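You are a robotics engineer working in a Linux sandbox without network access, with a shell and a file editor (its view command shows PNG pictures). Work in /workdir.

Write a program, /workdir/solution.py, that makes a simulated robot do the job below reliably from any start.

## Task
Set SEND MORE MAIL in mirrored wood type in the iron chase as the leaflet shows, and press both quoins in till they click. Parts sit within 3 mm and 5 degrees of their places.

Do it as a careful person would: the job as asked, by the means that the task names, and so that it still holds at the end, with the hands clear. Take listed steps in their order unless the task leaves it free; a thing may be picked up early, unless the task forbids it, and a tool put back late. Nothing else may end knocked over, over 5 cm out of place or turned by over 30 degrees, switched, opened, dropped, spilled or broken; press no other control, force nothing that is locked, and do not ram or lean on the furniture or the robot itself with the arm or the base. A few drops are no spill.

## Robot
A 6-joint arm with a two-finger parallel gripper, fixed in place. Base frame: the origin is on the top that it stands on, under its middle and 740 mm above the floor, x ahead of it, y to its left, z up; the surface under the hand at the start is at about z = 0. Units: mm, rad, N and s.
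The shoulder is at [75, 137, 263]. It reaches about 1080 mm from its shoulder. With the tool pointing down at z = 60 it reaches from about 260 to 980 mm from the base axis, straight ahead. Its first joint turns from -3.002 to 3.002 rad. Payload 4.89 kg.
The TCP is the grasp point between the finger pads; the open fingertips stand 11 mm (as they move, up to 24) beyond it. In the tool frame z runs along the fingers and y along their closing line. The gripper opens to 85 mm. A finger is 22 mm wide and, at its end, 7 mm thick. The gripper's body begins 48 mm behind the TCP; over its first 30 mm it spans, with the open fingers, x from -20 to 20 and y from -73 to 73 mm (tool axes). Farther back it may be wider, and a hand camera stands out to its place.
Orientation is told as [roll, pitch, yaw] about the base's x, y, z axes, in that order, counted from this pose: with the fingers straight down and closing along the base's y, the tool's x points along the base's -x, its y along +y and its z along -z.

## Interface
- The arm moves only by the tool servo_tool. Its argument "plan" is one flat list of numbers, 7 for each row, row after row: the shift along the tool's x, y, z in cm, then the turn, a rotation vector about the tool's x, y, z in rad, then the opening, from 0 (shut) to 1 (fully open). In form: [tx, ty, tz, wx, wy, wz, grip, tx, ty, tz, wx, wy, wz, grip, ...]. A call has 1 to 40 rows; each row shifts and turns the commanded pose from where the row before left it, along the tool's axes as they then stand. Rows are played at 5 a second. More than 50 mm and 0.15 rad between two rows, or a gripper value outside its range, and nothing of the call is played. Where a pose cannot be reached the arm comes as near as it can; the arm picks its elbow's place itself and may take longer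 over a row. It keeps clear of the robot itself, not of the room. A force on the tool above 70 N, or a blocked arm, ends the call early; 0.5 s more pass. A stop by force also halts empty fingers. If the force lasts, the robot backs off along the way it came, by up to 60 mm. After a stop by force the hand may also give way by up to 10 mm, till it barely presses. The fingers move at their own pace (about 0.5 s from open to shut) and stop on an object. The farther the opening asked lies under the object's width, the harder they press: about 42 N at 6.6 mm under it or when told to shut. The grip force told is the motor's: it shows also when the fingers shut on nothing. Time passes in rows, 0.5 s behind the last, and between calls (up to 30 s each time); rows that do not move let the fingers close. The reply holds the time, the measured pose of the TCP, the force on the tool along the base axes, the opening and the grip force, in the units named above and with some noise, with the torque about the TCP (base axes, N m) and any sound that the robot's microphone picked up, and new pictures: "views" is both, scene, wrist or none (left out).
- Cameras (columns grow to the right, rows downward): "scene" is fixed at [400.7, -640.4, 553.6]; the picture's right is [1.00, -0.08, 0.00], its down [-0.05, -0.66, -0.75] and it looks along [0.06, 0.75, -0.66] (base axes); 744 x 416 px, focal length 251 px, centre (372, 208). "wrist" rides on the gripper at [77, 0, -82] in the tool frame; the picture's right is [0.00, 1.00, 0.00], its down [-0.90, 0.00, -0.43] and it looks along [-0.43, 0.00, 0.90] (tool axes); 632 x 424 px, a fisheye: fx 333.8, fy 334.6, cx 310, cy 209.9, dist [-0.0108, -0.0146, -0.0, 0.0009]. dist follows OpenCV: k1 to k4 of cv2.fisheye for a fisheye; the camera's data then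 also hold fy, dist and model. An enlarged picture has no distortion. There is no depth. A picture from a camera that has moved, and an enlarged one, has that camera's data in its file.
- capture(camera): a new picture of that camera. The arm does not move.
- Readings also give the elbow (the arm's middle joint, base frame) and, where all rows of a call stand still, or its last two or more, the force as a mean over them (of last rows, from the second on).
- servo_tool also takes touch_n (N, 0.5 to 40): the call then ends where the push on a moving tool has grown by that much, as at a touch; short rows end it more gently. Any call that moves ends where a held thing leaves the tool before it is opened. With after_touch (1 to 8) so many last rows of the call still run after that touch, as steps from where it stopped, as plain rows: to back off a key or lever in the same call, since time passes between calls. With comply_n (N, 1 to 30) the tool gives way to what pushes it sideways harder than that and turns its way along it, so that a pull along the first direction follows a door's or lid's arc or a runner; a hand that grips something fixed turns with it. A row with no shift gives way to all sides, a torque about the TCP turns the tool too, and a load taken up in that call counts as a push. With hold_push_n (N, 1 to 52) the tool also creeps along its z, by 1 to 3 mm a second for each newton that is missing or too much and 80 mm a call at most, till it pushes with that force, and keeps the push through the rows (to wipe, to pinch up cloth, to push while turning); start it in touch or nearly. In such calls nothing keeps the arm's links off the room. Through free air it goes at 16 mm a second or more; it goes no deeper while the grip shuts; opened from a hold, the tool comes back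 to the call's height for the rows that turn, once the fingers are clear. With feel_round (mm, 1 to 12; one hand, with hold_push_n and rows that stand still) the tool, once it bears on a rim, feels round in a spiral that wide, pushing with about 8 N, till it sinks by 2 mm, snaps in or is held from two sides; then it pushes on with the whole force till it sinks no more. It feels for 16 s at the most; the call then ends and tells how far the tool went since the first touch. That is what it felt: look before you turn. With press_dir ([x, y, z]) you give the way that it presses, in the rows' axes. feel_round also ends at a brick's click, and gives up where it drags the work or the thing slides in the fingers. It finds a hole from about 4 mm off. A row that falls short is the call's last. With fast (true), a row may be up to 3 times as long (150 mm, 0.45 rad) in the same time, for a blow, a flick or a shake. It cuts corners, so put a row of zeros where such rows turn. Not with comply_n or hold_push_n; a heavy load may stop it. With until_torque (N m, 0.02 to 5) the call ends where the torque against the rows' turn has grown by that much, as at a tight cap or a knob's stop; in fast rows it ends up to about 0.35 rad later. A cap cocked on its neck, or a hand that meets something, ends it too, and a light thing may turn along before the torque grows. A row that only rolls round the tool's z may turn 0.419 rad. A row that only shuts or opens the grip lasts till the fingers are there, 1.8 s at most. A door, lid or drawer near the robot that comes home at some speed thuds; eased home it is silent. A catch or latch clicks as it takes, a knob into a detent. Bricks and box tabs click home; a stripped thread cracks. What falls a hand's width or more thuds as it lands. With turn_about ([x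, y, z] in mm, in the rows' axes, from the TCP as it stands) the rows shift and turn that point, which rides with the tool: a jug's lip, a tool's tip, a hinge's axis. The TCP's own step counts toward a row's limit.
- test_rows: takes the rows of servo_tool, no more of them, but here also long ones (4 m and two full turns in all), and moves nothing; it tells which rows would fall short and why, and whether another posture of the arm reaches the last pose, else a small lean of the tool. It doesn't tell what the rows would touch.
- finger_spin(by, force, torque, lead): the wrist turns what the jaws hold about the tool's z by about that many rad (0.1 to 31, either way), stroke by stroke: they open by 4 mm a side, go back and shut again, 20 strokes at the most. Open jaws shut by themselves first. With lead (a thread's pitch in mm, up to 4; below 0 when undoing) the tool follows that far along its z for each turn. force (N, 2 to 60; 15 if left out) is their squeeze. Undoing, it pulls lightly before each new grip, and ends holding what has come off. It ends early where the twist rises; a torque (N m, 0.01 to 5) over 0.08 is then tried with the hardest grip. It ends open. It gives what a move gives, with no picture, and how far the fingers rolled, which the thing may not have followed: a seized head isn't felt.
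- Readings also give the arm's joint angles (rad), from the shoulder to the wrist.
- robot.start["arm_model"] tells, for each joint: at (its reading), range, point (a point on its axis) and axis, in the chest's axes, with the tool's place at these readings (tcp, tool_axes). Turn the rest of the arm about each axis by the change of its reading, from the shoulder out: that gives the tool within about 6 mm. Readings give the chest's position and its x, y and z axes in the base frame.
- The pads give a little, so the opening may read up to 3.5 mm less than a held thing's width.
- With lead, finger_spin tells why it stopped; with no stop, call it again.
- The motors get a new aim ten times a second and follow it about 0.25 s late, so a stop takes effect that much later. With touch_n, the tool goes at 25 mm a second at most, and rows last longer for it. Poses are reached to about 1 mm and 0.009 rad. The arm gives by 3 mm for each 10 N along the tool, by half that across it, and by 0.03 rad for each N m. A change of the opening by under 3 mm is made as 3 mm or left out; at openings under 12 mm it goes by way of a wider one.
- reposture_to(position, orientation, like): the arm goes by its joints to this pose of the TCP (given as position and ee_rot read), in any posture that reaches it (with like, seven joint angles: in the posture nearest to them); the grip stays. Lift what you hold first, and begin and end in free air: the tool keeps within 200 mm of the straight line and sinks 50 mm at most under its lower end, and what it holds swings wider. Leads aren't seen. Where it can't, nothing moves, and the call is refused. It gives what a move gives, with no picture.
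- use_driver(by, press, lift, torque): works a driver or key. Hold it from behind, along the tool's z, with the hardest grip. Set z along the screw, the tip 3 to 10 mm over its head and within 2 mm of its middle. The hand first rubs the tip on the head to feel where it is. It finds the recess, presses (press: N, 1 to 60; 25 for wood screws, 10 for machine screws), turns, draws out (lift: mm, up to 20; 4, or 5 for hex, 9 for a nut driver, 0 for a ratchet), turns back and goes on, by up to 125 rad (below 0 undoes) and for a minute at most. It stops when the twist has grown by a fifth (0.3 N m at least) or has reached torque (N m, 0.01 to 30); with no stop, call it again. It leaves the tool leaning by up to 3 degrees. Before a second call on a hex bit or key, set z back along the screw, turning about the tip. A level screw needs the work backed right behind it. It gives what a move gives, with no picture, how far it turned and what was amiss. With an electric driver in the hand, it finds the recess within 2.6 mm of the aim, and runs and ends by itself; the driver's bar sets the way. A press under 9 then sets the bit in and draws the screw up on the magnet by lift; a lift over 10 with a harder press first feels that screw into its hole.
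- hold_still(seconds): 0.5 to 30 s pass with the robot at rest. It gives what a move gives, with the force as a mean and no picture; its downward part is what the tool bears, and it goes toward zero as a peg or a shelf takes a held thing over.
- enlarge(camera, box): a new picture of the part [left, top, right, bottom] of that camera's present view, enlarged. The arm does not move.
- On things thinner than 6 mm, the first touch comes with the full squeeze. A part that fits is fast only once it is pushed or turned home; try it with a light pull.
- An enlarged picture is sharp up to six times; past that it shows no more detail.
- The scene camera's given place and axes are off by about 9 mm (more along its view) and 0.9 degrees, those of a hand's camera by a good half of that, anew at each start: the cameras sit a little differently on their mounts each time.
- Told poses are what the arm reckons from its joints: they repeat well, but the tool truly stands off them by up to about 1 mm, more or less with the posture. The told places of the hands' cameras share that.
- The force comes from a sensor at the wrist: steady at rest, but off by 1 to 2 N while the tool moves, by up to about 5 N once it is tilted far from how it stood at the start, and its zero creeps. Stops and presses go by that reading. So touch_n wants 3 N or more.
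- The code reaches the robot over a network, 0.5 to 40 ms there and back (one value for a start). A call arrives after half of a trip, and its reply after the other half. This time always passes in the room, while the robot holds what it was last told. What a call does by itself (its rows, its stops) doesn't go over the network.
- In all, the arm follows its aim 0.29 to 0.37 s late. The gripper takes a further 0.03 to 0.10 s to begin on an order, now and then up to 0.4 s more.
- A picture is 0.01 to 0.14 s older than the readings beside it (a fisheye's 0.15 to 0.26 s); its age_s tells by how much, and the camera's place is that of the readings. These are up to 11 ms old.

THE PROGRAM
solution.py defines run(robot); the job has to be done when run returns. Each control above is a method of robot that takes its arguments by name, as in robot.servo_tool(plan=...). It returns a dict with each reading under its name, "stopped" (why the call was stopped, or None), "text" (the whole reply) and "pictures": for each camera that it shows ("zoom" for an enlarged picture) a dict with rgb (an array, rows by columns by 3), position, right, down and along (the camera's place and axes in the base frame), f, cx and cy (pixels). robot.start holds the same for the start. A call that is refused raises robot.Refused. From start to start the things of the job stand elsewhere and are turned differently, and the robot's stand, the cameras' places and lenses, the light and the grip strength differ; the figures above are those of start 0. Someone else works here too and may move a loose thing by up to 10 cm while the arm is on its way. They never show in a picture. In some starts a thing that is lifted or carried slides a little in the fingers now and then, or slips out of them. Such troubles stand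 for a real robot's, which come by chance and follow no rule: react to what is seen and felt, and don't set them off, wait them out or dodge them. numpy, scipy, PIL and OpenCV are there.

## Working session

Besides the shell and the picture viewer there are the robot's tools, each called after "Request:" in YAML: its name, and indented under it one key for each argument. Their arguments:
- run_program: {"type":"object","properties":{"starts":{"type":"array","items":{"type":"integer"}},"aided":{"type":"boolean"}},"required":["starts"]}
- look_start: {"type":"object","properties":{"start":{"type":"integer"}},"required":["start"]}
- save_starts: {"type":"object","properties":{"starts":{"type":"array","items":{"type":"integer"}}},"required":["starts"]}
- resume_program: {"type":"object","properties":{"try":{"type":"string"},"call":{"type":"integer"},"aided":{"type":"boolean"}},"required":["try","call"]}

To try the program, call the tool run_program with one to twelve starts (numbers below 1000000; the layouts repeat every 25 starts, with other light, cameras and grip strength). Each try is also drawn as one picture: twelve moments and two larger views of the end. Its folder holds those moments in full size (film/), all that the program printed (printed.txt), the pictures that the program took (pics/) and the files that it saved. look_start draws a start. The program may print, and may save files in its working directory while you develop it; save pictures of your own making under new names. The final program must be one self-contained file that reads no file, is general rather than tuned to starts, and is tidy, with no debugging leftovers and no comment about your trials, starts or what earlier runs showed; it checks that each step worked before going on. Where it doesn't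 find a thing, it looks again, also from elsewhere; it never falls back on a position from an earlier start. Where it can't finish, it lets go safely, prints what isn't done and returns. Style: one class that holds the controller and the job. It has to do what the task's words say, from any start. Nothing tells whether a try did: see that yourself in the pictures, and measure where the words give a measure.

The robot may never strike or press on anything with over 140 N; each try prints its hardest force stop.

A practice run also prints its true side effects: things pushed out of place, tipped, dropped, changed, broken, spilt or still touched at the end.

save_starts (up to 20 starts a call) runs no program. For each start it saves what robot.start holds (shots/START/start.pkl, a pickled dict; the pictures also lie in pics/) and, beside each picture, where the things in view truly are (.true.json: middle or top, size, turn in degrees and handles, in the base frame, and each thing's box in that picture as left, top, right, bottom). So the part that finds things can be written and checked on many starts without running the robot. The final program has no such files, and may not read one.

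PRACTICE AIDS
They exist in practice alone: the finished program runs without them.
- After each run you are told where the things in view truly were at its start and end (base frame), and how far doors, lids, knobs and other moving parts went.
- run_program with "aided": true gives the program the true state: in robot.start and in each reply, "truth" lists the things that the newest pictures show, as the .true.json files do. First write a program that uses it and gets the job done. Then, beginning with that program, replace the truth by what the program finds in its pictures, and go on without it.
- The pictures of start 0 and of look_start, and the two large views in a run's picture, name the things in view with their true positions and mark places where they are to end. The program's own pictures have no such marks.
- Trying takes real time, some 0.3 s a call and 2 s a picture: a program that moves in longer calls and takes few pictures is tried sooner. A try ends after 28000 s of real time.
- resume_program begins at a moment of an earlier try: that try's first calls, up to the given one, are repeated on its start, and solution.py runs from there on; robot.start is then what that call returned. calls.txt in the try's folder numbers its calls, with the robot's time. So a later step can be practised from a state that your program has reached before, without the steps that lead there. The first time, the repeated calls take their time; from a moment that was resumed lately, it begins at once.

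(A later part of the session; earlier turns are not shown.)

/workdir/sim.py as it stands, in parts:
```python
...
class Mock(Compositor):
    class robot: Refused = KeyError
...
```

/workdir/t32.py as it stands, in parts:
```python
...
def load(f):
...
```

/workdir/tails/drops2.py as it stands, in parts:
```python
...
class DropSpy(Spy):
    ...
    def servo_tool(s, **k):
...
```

```bash
cd /workdir && cat src/30_class.py; cat tails/dev.py
```

```text
class Compositor:
    """Drives the robot, and sets the forme with it."""

    def __init__(self, robot):
        self.robot = robot
        self.reading = robot.start
        self.position, self.axes = self.measured()      # the pose that the arm was last told
        self.opening = FULL_OPENING                     # the opening that the fingers were last told
        self.mount = np.zeros(6)                        # how the hand camera sits off its given place
        self.wariness = 7.0                             # the room that the arm's links are given
        self.table = 0.0
        self.chase = None
        self.stands = []
        self.tint = None                                # the table's tint
        self.lens = None                                # the hand camera's data, in the tool's frame
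        self.loose = []                                 # the parts that are known to lie about
        self.forme = {}                                 # the parts that are set, by the number of their slot
        self.held = None                                # the part in the hand, in the tool's frame
        self.attempts = 0                               # steps taken since a part was last lifted
        self.searches = 0                               # searches made since then
        self.locked = set()                             # the slots whose quoins have clicked home
        self.clicks = 0                                 # how many clicks have been heard
        self.lost = None                                # a part that has gone astray, as it was last known
        self.shunned = []                               # places where a part could not be laid down
        self.spread = []                                # places where parts have lain on the table
        self.random = np.random.default_rng(0)

    # ------------------------------------------------------------------ moving

    def measured(self):
        axes = Rotation.from_euler("xyz", self.reading["ee_rot"]).as_matrix() @ TOOL_DOWN
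        return np.array(self.reading["position"], float), axes

    def rows(self, positions, axes):
        """The plan rows that lead from the present pose through the given ones."""
        from_positions = np.concatenate([[self.position], positions[:-1]])
        from_axes = np.concatenate([[self.axes], axes[:-1]])
        shifts = np.einsum("nji,nj->ni", from_axes, positions - from_positions) / 10
        turns = turn_vector(from_axes.transpose(0, 2, 1) @ axes)
        return np.column_stack([shifts, turns, np.full(len(shifts), self.opening / FULL_OPENING)])

    def play(self, positions, axes, **options):
        """Moves through the poses. Returns why the arm stopped early, or None."""
        while len(positions):
            lead, lead_axes = line((self.position, self.axes), (positions[0], axes[0]), 45.0, 0.14)
            leg, positions = np.split(np.concatenate([lead, positions[1:]]), [40])
            leg_axes, axes = np.split(np.concatenate([lead_axes, axes[1:]]), [40])
            self.reading = self.robot.servo_tool(plan=self.rows(leg, leg_axes).ravel().tolist(), **options)
            position, measured_axes = self.measured()
            self.clicks += bool(re.search(r"heard:.*(snap|click)", self.reading["text"]))
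            stopped = self.reading["stopped"]
            leant = "leant on" in self.reading["text"] and leg[-1, 2] < self.position[2] + 1
            if leant or "out of reach" in self.reading["text"] and np.linalg.norm(position - leg[-1]) > 5:
                self.wariness = min(self.wariness + 6, 25)
                stopped = NO_ROOM
            if not stopped:
                error, twist = position - leg[-1], turn_vector(measured_axes @ leg_axes[-1].T)
                trust = 1.0 if np.linalg.norm(error) > 1.6 else 0.3 * (np.linalg.norm(leg[-1] - self.position) > 12)
                self.position = leg[-1] + trust * error
                self.axes = measured_axes if np.linalg.norm(twist) > 0.014 else leg_axes[-1]
            elif "row's line" in stopped and np.allclose(leg_axes, self.axes):
                way = unit(leg[-1] - self.position)
                self.position = self.position + way * dot(position - self.position, way)
                return stopped
            else:
                self.position, self.axes = position, measured_axes
                return stopped
        return None

    def move(self, position, axes=None, step=40.0, **options):
        """Goes in a straight line. Returns why the arm stopped early, or None."""
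        end = (position, self.axes if axes is None else axes)
        return self.play(*line((self.position, self.axes), end, step), **options)

    def rest(self, rows=1):
        return self.play(np.tile(self.position, (rows, 1)), np.tile(self.axes, (rows, 1, 1)))

    def touch(self, shift, force=3.0):
        """Goes slowly by the shift till something is felt. Returns why the arm stopped, or None."""
        return self.move(self.position + shift, step=2.0, touch_n=force)

    def set_opening(self, opening):
        if opening != self.opening:
            self.opening = opening
            self.rest()

    # ------------------------------------------------------------------ keeping clear

    def in_chase(self, x, y, z):
        return self.chase.centre + self.chase.axes @ [x, y, z]

    def local(self, points):
        return (points - self.chase.centre) @ self.chase.axes

    def stand_distance(self, points):
        """Distance from points to the leaflet stands; till they are found, to wherever they might be."""
        if not self.stands:
            return points[..., 2] - STAND_HEIGHT + 200 * (np.hypot(points[..., 0], points[..., 1]) < 260)
        return np.min([stand_distance(points, stand) for stand in self.stands], axis=0)

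    def fixtures(self):
        """Boxes (centre, axes, half size) for the robot's foot plate and the chase."""
        boxes = [ROBOT_FOOT]
        if self.chase is not None:
            boxes.append((self.chase.centre, self.chase.axes, np.r_[PLATE, BED]))
            for axis, sign in product((0, 1), (-1, 1)):
                centre, half = np.zeros(3), np.r_[OUTER, RIM]
                centre[axis], half[axis] = sign * (OUTER + INNER)[axis] / 2, (OUTER - INNER)[axis] / 2
                boxes.append((self.in_chase(*centre), self.chase.axes, half))
        return boxes

    def known(self):
        return self.loose + list(self.forme.values())

    def obstacles(self, but=None):
        return self.fixtures() + [box for part in self.known() if part is not but for box in boxes_of(part)]

    def slack(self, positions, axes, opening=None, laden=True, but=None):
        """For each pose, the room that the arm, the hand and what it holds have to spare."""
        fingers, body = hand_balls(self.opening if opening is None else opening)
        balls = [fingers + [0, 0, 0, 0.5], body + [0, 0, 0, 3]]
        if laden and self.held is not None:
            balls.append(np.c_[outline_of(self.held), np.full(len(self.held.kind.outline), 2.0)])
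        balls = np.concatenate(balls)
        links, link_radii, works = arm_balls(positions, axes)
        centres = np.concatenate([positions[:, None] + balls[:, :3] @ axes.transpose(0, 2, 1), links], axis=1)
        radii = np.r_[balls[:, 3], link_radii + self.wariness]
        gap = np.minimum(centres[..., 2] - self.table, self.stand_distance(centres) - 3)
        gap = np.minimum(gap, np.linalg.norm(centres[..., :2] - MAST, axis=-1) - MAST_RADIUS)
        low = centres[..., 2] - radii < 160
        points, nearest = centres[low], gap[low]
        for centre, box_axes, half in self.obstacles(but):
            near = np.abs(points - centre).max(axis=1) < np.linalg.norm(half) + 90
            nearest[near] = np.minimum(nearest[near], box_distance(points[near], centre, box_axes, half))
        gap[low] = nearest
        return np.where(works, (gap - radii).min(axis=1), -100.0)

    def route(self, start, end):
        """Poses that lead from one pose to another with room to spare, or None."""
        def is_clear(positions, axes):
            away = np.minimum(*(np.linalg.norm(positions - pose[0], axis=1) for pose in (start, end)))
            return (self.slack(positions, axes) >= np.maximum(needed, np.minimum(needed + away / 8, 2.0))).all()

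        needed = min(10.0, self.slack(*stack([start, end])).min() - 0.5)
        lowest = max(start[0][2], end[0][2])
        for attempt in range(400):
            height = lowest + (0, 25, 60, 130, 220, 330)[attempt % 6] * (1 - lowest / 520)
            stops = [start] + [(np.r_[p[:2], height], a) for p, a in (start, end)] + [end]
            if attempt >= 3 and attempt not in (9, 10, 11):
                spread = self.random.normal(size=(2, 3)) * [1, 1, 0.3] * min(60 + 3 * attempt, 220)
                angles = np.linspace(posture(*start).angles, posture(*end).angles, 5)[[1, 3]]
                angles[:, 1:3] *= self.random.random()
                places = np.linspace(stops[1][0], stops[2][0], 5)[[1, 3]] + spread
                stops[2:2] = zip(places, axes_at(angles))
                if attempt % 4 == 0:
                    stops = stops[:1] + stops[2:4] + stops[5:]
            legs = [sweep(a, b) for a, b in zip(stops, stops[1:])]
            positions, axes = (np.concatenate(column) for column in zip(*legs))
            if is_clear(positions, axes) and is_clear(*halfway(positions, axes)):
                return positions, axes
        return None

    def travel_to_any(self, poses):
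        """Goes to the first of the poses to which there is a clear way, and rests there. Returns whether it did."""
        for pose in poses[:4]:
            path = self.route((self.position, self.axes), pose)
            if path is not None:
                stopped = self.play(*(np.concatenate([column, column[-1:], column[-1:]]) for column in path))
                if stopped:
                    raise RuntimeError("the arm was stopped on its way: " + stopped)
                return True
        return False

    def travel(self, position, axes):
        if not self.travel_to_any([(position, axes)]):
            raise RuntimeError("there is no clear way for the arm")



import os, pickle, time as _time, traceback
np.set_printoptions(suppress=True, precision=1, linewidth=200)
PAL = dict(table=(90, 120, 90), grey=(160, 160, 160), wood=(40, 140, 230), dark=(40, 20, 60), pale=(170, 230, 250), red=(30, 30, 200), brass=(0, 255, 255), ink=(40, 20, 60))
def slim(v): return {**vars(v), 'rgb': v.rgb.astype(np.uint8), 'free': np.packbits(v.free), 'shape': v.free.shape}
class Abort(BaseException): pass
class Spy:
    def __init__(s, r): s.r = r; s.start = r.start; s.Refused = r.Refused; s.n = 0; s.cap = 1500; s.log = open('log.txt', 'w')
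    def __getattr__(s, n):
        def f(**k):
            d = getattr(s.r, n)(**k); s.n += 1
            if s.n > s.cap: raise Abort('call cap')
            if 'position' in d and n not in ('capture', 'enlarge'):
                extra = [l[:110] for l in d['text'].split('\n') if l.split(':')[0] not in ('time', 'position', 'ee_rot', 'ft_force', 'mean force', 'torque', 'opening', 'gripper_force', 'joint angles', 'elbow', 'chest position', 'chest axes', 'hardest press of base, trunk or arm so far', "joints allow a turn about the tool's z of", 'stops so far')]
                j = s.job; p = np.array(d['position']); loc = j.local(p) if j.chase is not None else p
                print(f"   #{s.n} t{d['time']:.0f} rows{len(k.get('plan', []))//7} {'T' if 'touch_n' in k else ''}", loc, 'F', d['ft_force'], 'op', d['opening'], d['gripper_force'], extra or '', file=s.log, flush=True)
            else: print(f"   #{s.n} {n}", file=s.log, flush=True)
            if d.get('truth'): s.truth = d['truth']
            return d
        return f
class Dev(Compositor):
    def say(s, *a): print(f'[{s.robot.n}]', *a, file=s.robot.log, flush=True)
    def desc(s, p): return f"{p.kind.name} at {s.local(p.centre)} up {p.axes[2].round(1)} yaw {np.degrees(yaw_of(s.chase.axes.T @ p.axes)):.1f} q {getattr(p, 'quality', 0):.2f}"
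    def dump(s, tag, view, **k): pickle.dump(dict(view=slim(view), chase=s.chase, pose=s.measured(), **k), open(f'd{s.robot.n:04d}_{tag}.pkl', 'wb'))
    def note(s, p): s.say('note', s.desc(p)); super().note(p)
    def fill(s, slot): s.say('FILL', slot.number, slot.kind.name); os.path.exists(f'state_s{slot.number:02d}.pkl') or s.state(f's{slot.number:02d}'); super().fill(slot)
    def state(s, tag): pickle.dump({**{k: v for k, v in vars(s).items() if k not in ('robot', 'reading', 'lens', 'zooms')}, 'call': s.robot.n}, open(f'state_{tag}.pkl', 'wb'))
    def choose_grip(s, part, *shift, **k):
        if shift: return super().choose_grip(part, *shift)
        t = _time.time(); g = super().choose_grip(part, **k)
        s.say('grip', s.desc(part), None if g is None else (np.degrees(posture(g.position, g.axes).angles), getattr(g, 'end_pitch', None), g.opening, None if g.landing is None else s.local(g.landing[0])), f'{_time.time() - t:.1f}s'); return g
    troubles = 0
    def on_trouble(s, t):
        s.say('TROUBLE', t); s.troubles += 1
        if not isinstance(t, RuntimeError): print(traceback.format_exc()[-900:])
        if 'left the tool' not in str(t) or not hasattr(type(s.robot), 'drops'): print(s.robot.n, str(t)[:70])
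        if s.troubles > 9: raise Abort('too many troubles')
    def on_study(s, canvases, guess, part):
        s.say('STUDY', s.desc(guess), '->', part and s.desc(part), part and is_askew(part), part and s.true_near(part))
        pickle.dump(dict(views=[slim(v) for v in s.zooms[-len(canvases):]], guess=guess, part=part, known=s.known(), chase=s.chase, table=s.table), open(f'd{s.robot.n:04d}_study.pkl', 'wb'))
    zooms = ()
    def on_check(s, view, slot, found):
        s.say('check', slot.number, slot.kind.name, s.offset(found, slot), round(found.quality, 2))
        s.robot.checked = vars(s.robot).get('truth')
        if slot.number == 0: s.dump('check', view, part=found)
    def report(s):
        tr = vars(s.robot).get('checked') or []
        out = []
        for t in tr:
            c = s.local(np.array(t['centre'])); k = min(SLOTS, key=lambda q: np.linalg.norm(q.centre - c)); yaw = (t['yaw'] - np.degrees(yaw_of(s.chase.axes)) + 180) % 360 - 180
            out.append(f"{t['name'].replace('letter ', '').replace(' block', '')[:4]}>{k.kind.name[:4]} {(c - k.centre)[0]:.1f},{(c - k.centre)[1]:.1f},{yaw:.0f}" + (f" tilt{t['tilt']}" if t['tilt'] else ''))
        off = [o for o in out if 'tilt' in o and 'tilt180' not in o or max(map(abs, map(float, o.split()[1].split(',')[:2]))) > 1.6 or min(int(o.split()[1].split(',')[2]) % 180, -int(o.split()[1].split(',')[2]) % 180) > 1 or abs(int(o.split()[1].split(',')[2])) > 90 and o[0] in 'sedmral' and o[1] == '>']
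        print(len(out), 'checked; off:', ' | '.join(off))
        print('leans', sum('leant' in l for l in open('log.txt')), 'drags', sum('DRAG' in l for l in open('log.txt')))
    def lose(s, part, reason):
        if s.zooms: s.dump('lose', s.zooms[-1], part=part)
        super().lose(part, reason)
    def zoom(s, *a): v = super().zoom(*a); s.zooms = (*s.zooms[-4:], v); return v
    def drag(s, pose, shift): s.say('DRAG', s.local(pose[0]), shift @ s.chase.axes, np.degrees(posture(*pose).angles)); return super().drag(pose, shift)
    def push_up(s, slot): r = super().push_up(slot); s.say('short', r and round(r, 1)); return r
    def on_inspect(s, view, canvas, part, found):
        s.say('INSPECT', part.kind.name, 'off', (found.centre - part.centre) @ s.chase.axes, 'yaw', np.degrees(turn_vector(found.axes @ part.axes.T)[2]).round(1), 'q', round(found.quality, 2)); s.dump('insp', view, part=part)
def start(robot):
    spy = Spy(robot); j = Dev(spy); spy.job = j; return j
def resume(robot, path):
    j = start(robot); st = pickle.load(open('/workdir/runs/' + path, 'rb')); j.robot.n = st.pop('call'); vars(j).update(st)
    for p in j.loose + list(j.forme.values()) + ([j.held] if j.held else []): p.kind = KINDS[p.kind.name]
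    j.look()
    return j
def _las(s, st):
    c = st.centre; r = Compositor.look_at_stand(s, st); s.say('STAND', r, s.local(c), '->', s.local(st.centre), np.degrees(yaw_of(s.chase.axes.T @ st.axes)).round(1), 'room', s.shoulder_room(st).round()); return r
Dev.look_at_stand = _las
def true_near(s, p):
    tr = getattr(s.robot, 'truth', None) if 'truth' in vars(s.robot) else None
    if not tr: return ''
    t = min(tr, key=lambda t: np.linalg.norm(np.array(t['centre']) - p.centre))
    if np.linalg.norm(np.array(t['centre']) - p.centre) > 60: return ''
    return f"TRUE {t['name'][:9]} {s.local(np.array(t['centre']))} yaw {(t['yaw'] - np.degrees(yaw_of(s.chase.axes)) + 180) % 360 - 180:.0f} tilt {t['tilt']} size {t['size']}"
Dev.true_near = true_near

def _lf(s, p): r = Compositor.lies_flat(s, p); s.say('FLAT', r, s.desc(p)); return r
Dev.lies_flat = _lf
```

```bash
cd /workdir && grep -l "passed its limit" runs/*/log.txt | while read f; do echo "$f: $(grep 'passed its limit' $f | cut -c1-110 | tr '\n' '|')"; done; ls runs | wc -l; ls runs/051_start54 | grep -v pkl; sed -n 405,409p runs/051_start54/calls.txt; grep -c DRAG runs/05*/log.txt runs/04[5-9]*/log.txt
```

```text
runs/032_start7/log.txt:    #361 t595 rows1  [-8.8  7.9 41. ] F [3.6, 3.2, 0.6] op 49.3 0.1 ['stopped in row 1: the force on the tool p|
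runs/051_start54/log.txt:    #407 t718 rows1 T [-31.8  18.1  53.6] F [0.5, -0.6, 0.1] op 0.0 34.1 ['stopped in row 1: the force on the t|
100
calls.txt
film
film.png
log.txt
pics
printed.txt
solution.py
405 716.7 s servo_tool
406 717.5 s servo_tool
407 718.5 s servo_tool
408 719.5 s servo_tool
409 722.4 s servo_tool
runs/050_start58/log.txt:0
runs/051_start50/log.txt:4
runs/051_start51/log.txt:5
runs/051_start52/log.txt:4
runs/051_start53/log.txt:4
runs/051_start54/log.txt:6
runs/051_start61/log.txt:5
runs/045_start25/log.txt:9
runs/045_start27/log.txt:5
runs/045_start35/log.txt:12
runs/046_start55/log.txt:5
runs/046_start56/log.txt:4
runs/046_start57/log.txt:3
runs/046_start58/log.txt:10
runs/046_start59/log.txt:3
runs/046_start60/log.txt:3
runs/047_start56/log.txt:0
runs/048_start58/log.txt:0
runs/049_start58/log.txt:0
```

```bash
cd /workdir && cat > solution.py <<'EOF'
import numpy as np
def run(robot):
    from scipy.spatial.transform import Rotation
    import pickle
    s = robot.start
    print(s['position'], s['ee_rot'], s['ft_force'])
    import sys
    sys.path.insert(0, '/workdir')
    import main as m
    st = pickle.load(open('/workdir/runs/051_start54/d0402_insp.pkl', 'rb')) if False else None
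    axes = Rotation.from_euler("xyz", s["ee_rot"]).as_matrix() @ m.TOOL_DOWN
    way = np.array(WAY) @ axes
    for k in range(1):
        r = robot.servo_tool(plan=list(way * 0.35) + [0, 0, 0, 0], touch_n=6.0)
        print(r['text'])
EOF
python - <<'EOF'
import pickle,sys
sys.path.insert(0,'/workdir')
import main as m
import io
class U(pickle.Unpickler):
    def find_class(s, mod, name):
        try: return super().find_class(mod, name)
        except Exception: return getattr(m, name)
d=U(open('/workdir/runs/051_start54/d0402_insp.pkl','rb')).load()
print(d['chase'].axes[:,0])
open('/workdir/solution.py','a').write(f"WAY={list(map(float,d['chase'].axes[:,0]))}\n")
EOF
tail -2 solution.py
```

```text
[0.00100096 0.9999995  0.        ]
        print(r['text'])
WAY=[0.0010009573174608278, 0.9999994990420988, 0.0]
```

Request:
resume_program:
  try: "051_start54"
  call: 406

```text
start 54: the program ran to its end; ended at 719 s after 1 calls; force stops 0; side effects: forme more e is still touched; picture: runs/052_start54/film.png
truly, at the start (base frame, mm): side furniture strip middle [394.0, -118.0, 8.0], turned -86.0 degrees; letter s block middle [438.0, -805.0, 12.0], turned 7.0 degrees; letter e block middle [458.0, -643.0, 12.0], turned -160.0 degrees; letter n block middle [516.0, -906.0, 12.0], turned -69.0 degrees; letter d block middle [110.0, -810.0, 12.0], turned 59.0 degrees; thin reglet strip middle [644.0, -249.0, 4.0], turned 76.0 degrees; letter m block middle [306.0, -612.0, 12.0], turned 145.0 degrees; letter o block middle [278.0, -720.0, 12.0], turned -56.0 degrees; letter r block middle [450.0, -888.0, 12.0], turned 170.0 degrees; letter e block middle [355.0, -925.0, 12.0], turned -174.0 degrees; thin reglet strip middle [363.0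, -350.0, 4.0], turned -21.0 degrees; letter m block middle [393.0, -679.0, 12.0], turned -168.0 degrees; letter a block middle [353.0, -746.0, 12.0], turned -80.0 degrees; letter i block middle [514.0, -744.0, 12.0], turned 80.0 degrees; letter l block middle [539.0, -511.0, 12.0], turned 52.0 degrees; blank spacer middle [419.0, -258.0, 8.0], turned -115.0 degrees
truly, at the end (base frame, mm): side furniture strip middle [394.0, -118.0, 8.0], turned -86.0 degrees; letter s block middle [277.0, -417.0, 18.0], turned 90.0 degrees; letter e block middle [277.0, -443.0, 18.0], turned 90.0 degrees; letter n block middle [277.0, -471.0, 18.0], turned -90.0 degrees; letter d block middle [277.0, -502.0, 18.0], turned 90.0 degrees; thin reglet strip middle [302.0, -461.0, 14.0], turned -90.0 degrees; letter m block middle [327.0, -421.0, 18.0], turned 90.0 degrees; letter o block middle [327.0, -453.0, 18.0], turned -90.0 degrees; letter r block middle [327.0, -481.0, 18.0], turned 90.0 degrees; letter e block middle [327.0, -506.0, 18.0], turned 90.0 degrees; thin reglet strip middle [363.0, -350.0, 4.0], turned -21.0 degrees; letter m block middle [393.0, -679.0, 12.0], turned -168.0 degrees; letter a block middle [353.0, -746.0, 12.0], turned -80.0 degrees; letter i block middle [514.0, -744.0, 12.0], turned 80.0 degrees; letter l block middle [539.0, -511.0, 12.0], turned 52.0 degrees; blank spacer middle [419.0, -258.0, 8.0], turned -115.0 degrees
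[326.3, -504.6, 53.3] [-0.002, -0.004, -0.008] [0.5, -0.7, 2.9]
time: 718.7
position: [326.3, -501.9, 53.0]
ee_rot: [-0.004, -0.004, -0.008]
ft_force: [0.6, -1.9, 2.3]
torque: [0.04, 0.12, 0.01]
opening: 0.0
gripper_force: 33.3
joint angles: [-1.321, 0.576, 0.0, 1.97, 2.552, 1.569, -1.312]
elbow: [124.0, -222.8, 619.0]
joints allow a turn about the tool's z of: [4.363, -1.745]
chest position: [-0.1, 0.0, 262.9]
chest axes: [[1.0, 0.0, 0.0], [0.0, 1.0, 0.0], [0.0, 0.0, 1.0]]
```

```bash
cd /workdir && ./build.sh && wc -l solution.py && awk 'length>120' solution.py | wc -l && (python -m pyflakes solution.py 2>/dev/null || echo nopyflakes) && cat src/00_head.py src/05_kit.py src/10_math.py src/99_tail.py
```

```text
2097 solution.py
0
nopyflakes
"""Set SEND MORE MAIL in the iron chase as the leaflet shows, and lock it with both quoins.

Lengths are in mm, angles in rad. The chase's frame has its origin on the table under the middle of
the chase, x along the lines of type and y towards the leaflet. A part's own axes are those it has
in the finished forme.
"""
import re
from collections import Counter
from itertools import product
from types import SimpleNamespace as Record

import cv2
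import numpy as np
from scipy.ndimage import gaussian_filter, map_coordinates, maximum_filter
from scipy.optimize import least_squares
from scipy.spatial.transform import Rotation

PI = np.pi
UP = np.array([0.0, 0.0, 1.0])
TOOL_DOWN = np.diag([-1.0, 1.0, -1.0])
FULL_OPENING = 85.0
PAD_HALF_WIDTH, FINGERTIP, FINGER = 11.0, 6.5, 11.7     # a finger is thicker above its tip
TIP_CLEARANCE, HOVER, LIFT = 1.8, 55.0, 36.0
CAMERA_PLACE = np.array([77.0, 0.0, -82.0])
CAMERA_TILT = 0.445
SURVEY_HEIGHT = 400.0
FINE_STEP = 0.35
PRESS_FORCE = 54.0
NO_ROOM = "a link of the arm has no room"
FAR_OFF = 4.5                                           # the quoins cannot close a wider gap

# The arm: where its first two axes cross, its links, and the offsets of its wrist.
SHOULDER = np.array([60.0, 0.0, 263.0])
UPPER_ARM, FOREARM = 425.0, 392.0
WRIST_ASIDE, WRIST_LINK, TOOL_LENGTH = 134.0, 100.0, 242.0
HOUSING_ASIDE, HOUSING_RADIUS = 142.0, 76.0             # the shoulder's housing stands out to the arm's left
ROBOT_FOOT = np.array([0.0, -37, 0]), np.eye(3), np.array([145.0, 182, 102])    # middle, axes and half size
MAST, MAST_RADIUS = np.array([-105.0, -145.0]), 58.0    # it carries the scene camera

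# The chase: half sizes of its opening, frame and bed plate, and the heights of its bed and rim.
INNER, OUTER, PLATE = np.array([66.5, 90.0]), np.array([80.2, 103.6]), np.array([92.5, 112.0])
BED, RIM = 6.0, 22.0

# The leaflet leans back on its stand, back to back with the stand of another kit.
STAND_HALF_WIDTH, STAND_HEIGHT, STAND_LEAN, STAND_DEPTH = 210.0, 261.0, 151.0, 225.0
STAND_SLOPE = np.array([0, STAND_LEAN, STAND_HEIGHT]) / np.hypot(STAND_LEAN, STAND_HEIGHT)
REAR_STAND_FOOT = 560.0
STAND_RANGE = 370.0                                     # how far aside a stand can be slid on the table

# Tints of the materials against the table's: log of red/green, of green/blue, and of green.
TINTS = {"table": [(0.0, 0.0, -0.2), (0.05, 0.08, -0.7)], "grey": [(0.03, -0.10, -0.4)],
         "wood": [(0.31, 0.43, -0.5), (0.26, 0.31, -0.7)], "dark": [(0.22, -0.02, -1.1), (0.12, -0.06, -0.7)],
         "pale": [(0.18, 0.20, 0.05)], "red": [(0.50, 0.23, -0.7)], "brass": [(0.28, 0.68, -0.4)]}

# The letters' widths, and the outlines of their mirrored faces as x, y pairs in half millimetres.
LETTERS = {
    "S": (27, "-7 -39 -15 -35 -21 -28 -24 -19 -24 -8 -21 0 -16 6 -8 10 1 13 4 17 2 21 -3 21 -7 18 -7 13 -23 13 "
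              "-23 20 -20 28 -14 35 -7 38 0 39 6 38 13 35 20 28 23 20 23 9 20 1 15 -5 8 -9 -3 -13 -6 -16 -4 -20 "
              "1 -21 6 -19 8 -12 24 -12 24 -19 21 -28 14 -35 6 -39"),
    "E": (24, "-21 -39 -21 -20 4 -20 4 -9 -17 -9 -17 10 4 10 4 20 -21 20 -21 39 21 39 21 -39"),
    "N": (32, "-29 -39 -29 39 -11 39 -11 6 11 39 29 39 29 -39 11 -39 11 -6 -11 -39"),
    "D": (31, "-14 -35 -24 -22 -28 0 -24 22 -14 35 2 39 28 39 28 -39 2 -39, 8 -19 8 19 -3 17 -7 12 -8 0 -7 -12 -3 -17"),
    "M": (35, "-32 -39 -32 39 -8 39 0 -1 8 39 32 39 32 -39 15 -39 15 -2 6 -39 -6 -39 -15 -2 -15 -39"),
    "O": (29, "0 -39 -10 -36 -18 -29 -24 -17 -26 0 -24 17 -18 29 -10 36 0 39 10 36 18 29 24 17 26 0 24 -17 18 -29 "
              "10 -36, 0 -20 6 -17 9 -7 9 7 6 17 0 20 -6 17 -9 7 -9 -7 -6 -17"),
    "R": (26, "-23 -39 -13 -7 -20 1 -23 10 -23 21 -18 32 -8 39 23 39 23 -39 6 -39 6 -11 3 -11 -6 -39, "
              "-4 8 6 7 6 21 -2 21 -6 15"),
    "A": (30, "27 -39 11 -39 8 -28 -8 -28 -11 -39 -27 -39 -9 39 9 39, 5 -10 0 14 -5 -10"),
    "I": (13, "-10 -39 -10 39 10 39 10 -39"),
    "L": (22, "-19 -39 -19 -18 3 -18 3 39 19 39 19 -39")}

# The other parts' sizes and materials. A quoin is a steel block with a brass key on top.
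BLANKS = {"spacer": ((14, 42, 16), "pale"), "reglet": ((114, 8.5, 16), "pale"),
          "side strip": ((17, 143, 16), "red"), "foot strip": ((131, 17, 16), "dark")}
QUOIN_BODY, QUOIN_KEY = (36, 18, 14), (24, 12, 8)
TYPE_LENGTH, TYPE_BODY, TYPE_FACE = 42.0, 20.0, 3.0
TYPE_TOP = BED + TYPE_BODY + TYPE_FACE
LINES = (("S", "E", "N", "D"), ("M", "O", "R", "E"), ("M", "A", "I", "L", "spacer"))



def unit(v):
    return v / np.maximum(np.linalg.norm(v, axis=-1, keepdims=True), 1e-9)


def dot(a, b):
    return np.sum(a * b, axis=-1)


def heading(angle):
    return np.stack([np.cos(angle), np.sin(angle), np.zeros_like(angle, float)], axis=-1)


def turn(axis, angle):
    """Rotation matrices about a unit axis."""
    vector = np.asarray(axis, float) * np.asarray(angle, float)[..., None]
    return Rotation.from_rotvec(vector.reshape(-1, 3)).as_matrix().reshape(vector.shape + (3,))


def turn_vector(matrix):
    return Rotation.from_matrix(matrix).as_rotvec()


def spin(angle):
    return turn(UP, angle)


def yaw_of(axes):
    return np.arctan2(axes[1, 0], axes[0, 0])


def tool_axes(camera_side, pitch=0.0):
    """The hand pointing down, its camera to the given side; a pitch tips the fingers that way."""
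    yaw = np.arctan2(-camera_side[1], -camera_side[0])
    return spin(yaw) @ TOOL_DOWN @ turn([0, 1, 0], pitch)


def tip_reach(opening):
    """How far the fingertips stand beyond the TCP."""
    return float(np.interp(opening, [0, 17, 30, 44, 60, 85], [24.1, 24.2, 23.6, 22.1, 19.2, 10.8]))


def corners(half):
    return np.array(list(product((-1, 1), repeat=3))) * half


def box_distance(points, centre, axes, half):
    """Signed distance from points to a box."""
    excess = np.abs((points - centre) @ axes) - half
    return np.linalg.norm(np.maximum(excess, 0), axis=-1) + np.minimum(excess.max(axis=-1), 0)


def stand_distance(points, stand):
    """Signed distance from points to a leaflet's stand, a wedge with its foot edge along x."""
    local = (points - stand.centre) @ stand.axes
    from_top = local[..., 1:] - [STAND_LEAN, STAND_HEIGHT]
    front, back = STAND_SLOPE[1:], unit(np.array([STAND_LEAN - STAND_DEPTH, STAND_HEIGHT]))
    profile = np.where((from_top @ front > 0) & (from_top @ back > 0), np.linalg.norm(from_top, axis=-1),
                       np.maximum(from_top @ [-front[1], front[0]], from_top @ [back[1], -back[0]]))
    beside = np.abs(local[..., 0]) - STAND_HALF_WIDTH
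    return np.hypot(np.maximum(profile, 0), np.maximum(beside, 0)) + np.minimum(np.maximum(profile, beside), 0)


def posture(position, axes):
    """The arm's angles and joint places for tool poses, given singly or as arrays."""
    fingers = axes[..., 2]
    wrist = position - TOOL_LENGTH * fingers
    offset = wrist - SHOULDER
    radius = np.maximum(np.hypot(offset[..., 0], offset[..., 1]), WRIST_ASIDE)
    base = np.arctan2(offset[..., 1], offset[..., 0]) - np.arcsin(WRIST_ASIDE / radius)
    ahead, aside = heading(base), heading(base + PI / 2)
    link = unit(np.cross(fingers, aside))
    across = np.cross(link, fingers)
    out, height = dot(offset - WRIST_LINK * link, ahead), (offset - WRIST_LINK * link)[..., 2]
    span = np.maximum(np.hypot(out, height), 1.0)
    rise = np.arctan2(height, out) + np.arccos(
        np.clip((UPPER_ARM ** 2 + span ** 2 - FOREARM ** 2) / (2 * UPPER_ARM * span), -1, 1))
    elbow = SHOULDER + UPPER_ARM * (np.cos(rise)[..., None] * ahead + np.sin(rise)[..., None] * UP)
    angles = np.stack([base, np.arctan2(link[..., 2], dot(link, ahead)), np.arcsin(dot(fingers, aside)),
                       np.arctan2(dot(np.cross(across, axes[..., 1]), fingers), dot(across, axes[..., 1]))], -1)
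    works = ((span < UPPER_ARM + FOREARM - 6) & (span > 190) & (out > 120)
             & (np.abs(angles) < [2.85, 1.45, 1.04, 2.97]).all(axis=-1))
    return Record(angles=angles, works=works, span=span, elbow=elbow, wrist=wrist, link=link, aside=aside)


def axes_at(angles):
    """The tool's axes for the angles that posture() gives: base, outward lean, side lean, roll."""
    return (spin(angles[..., 0]) @ turn([0, -1, 0], angles[..., 1]) @ turn([1, 0, 0], angles[..., 2])
            @ TOOL_DOWN @ spin(angles[..., 3]))


def hand_balls(opening):
    """Balls (x, y, z, radius) in the tool frame that cover the fingers, and the rest of the hand."""
    tip, gap = tip_reach(opening), opening / 2
    fingers, body = [], [(0, 0, -60, 30), (0, 0, -95, 42), (-25, 0, -95, 30), (83, 0, -93, 24), (55, 0, -100, 18)]
    for side in (-1, 1):
        fingers += [(x, side * (gap + 3.3), tip - 3.3, 3.6) for x in (-8.2, -4, 0, 4, 8.2)]
        fingers += [(x, side * (gap + 6.5), tip - back, 7) for x in (-4.5, 4.5) for back in (12, 20, 30)]
        body += [(0, side * (gap + 16), tip - 48, 14), (0, side * (gap / 2 + 35), -52, 20),
                 (0, side * (gap / 2 + 30), -72, 22)]
    return np.array(fingers, float), np.array(body, float)


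def arm_balls(position, axes):
    """Centres and radii of balls that cover the arm's links for an array of tool poses."""
    arm = posture(position, axes)
    fingers, aside = axes[..., 2], arm.aside
    knuckle = arm.wrist - WRIST_LINK * arm.link
    links = [(SHOULDER + 133 * aside, arm.elbow + 133 * aside, [74] * 3 + [50] * 9 + [76] * 3),
             (0.87 * arm.elbow + 0.13 * SHOULDER + 157 * aside, arm.elbow + 157 * aside, [80] * 3),
             (arm.elbow + 7 * aside, knuckle - 127 * aside, [71, 71, 71, 64, 47, 43, 43, 43, 50, 59, 62, 65, 65]),
             (knuckle - 90 * aside, knuckle, [42] * 4),
             (knuckle - 23 * arm.link, arm.wrist, [45] * 5),
             (arm.wrist - 25 * fingers, position - 125 * fingers, [44] * 6)]
    centres = [a + (b - a) * t for a, b, radii in links for t in np.linspace(0, 1, len(radii))]
    return np.stack(centres, axis=-2), np.concatenate([radii for _, _, radii in links]), arm.works


def stack(poses):
    return np.array([pose[0] for pose in poses]), np.array([pose[1] for pose in poses])


def line(start, end, step=40.0, turn_step=0.12):
    """Poses on the straight line between two (position, axes) pairs, the first left out."""
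    vector = turn_vector(end[1] @ start[1].T)
    angle = np.linalg.norm(vector)
    count = int(max(1, np.ceil(np.linalg.norm(end[0] - start[0]) / step), np.ceil(angle / turn_step)))
    t = np.arange(1, count + 1) / count
    return start[0] + t[:, None] * (end[0] - start[0]), turn(unit(vector), t * angle) @ start[1]


def sweep(start, end):
    """Like line(), but turning the wrist's joints evenly, the long way round if need be."""
    first, last = posture(*start).angles, posture(*end).angles
    change = np.abs(last - first)
    angle = change[1] + change[2] + abs((last - first) @ [1, 0, 0, -1]) + 0.5 * change[0]
    count = int(max(1, np.ceil(np.linalg.norm(end[0] - start[0]) / 40), np.ceil(angle / 0.13)))
    t = np.arange(1, count + 1)[:, None] / count
    return start[0] + t * (end[0] - start[0]), axes_at(first + t * (last - first))


def halfway(positions, axes):
    """The poses in the middle between neighbouring ones."""
    turns = turn_vector(axes[1:] @ axes[:-1].transpose(0, 2, 1))
    return (positions[1:] + positions[:-1]) / 2, Rotation.from_rotvec(turns / 2).as_matrix() @ axes[:-1]




def run(robot):
    Compositor(robot).work()
```

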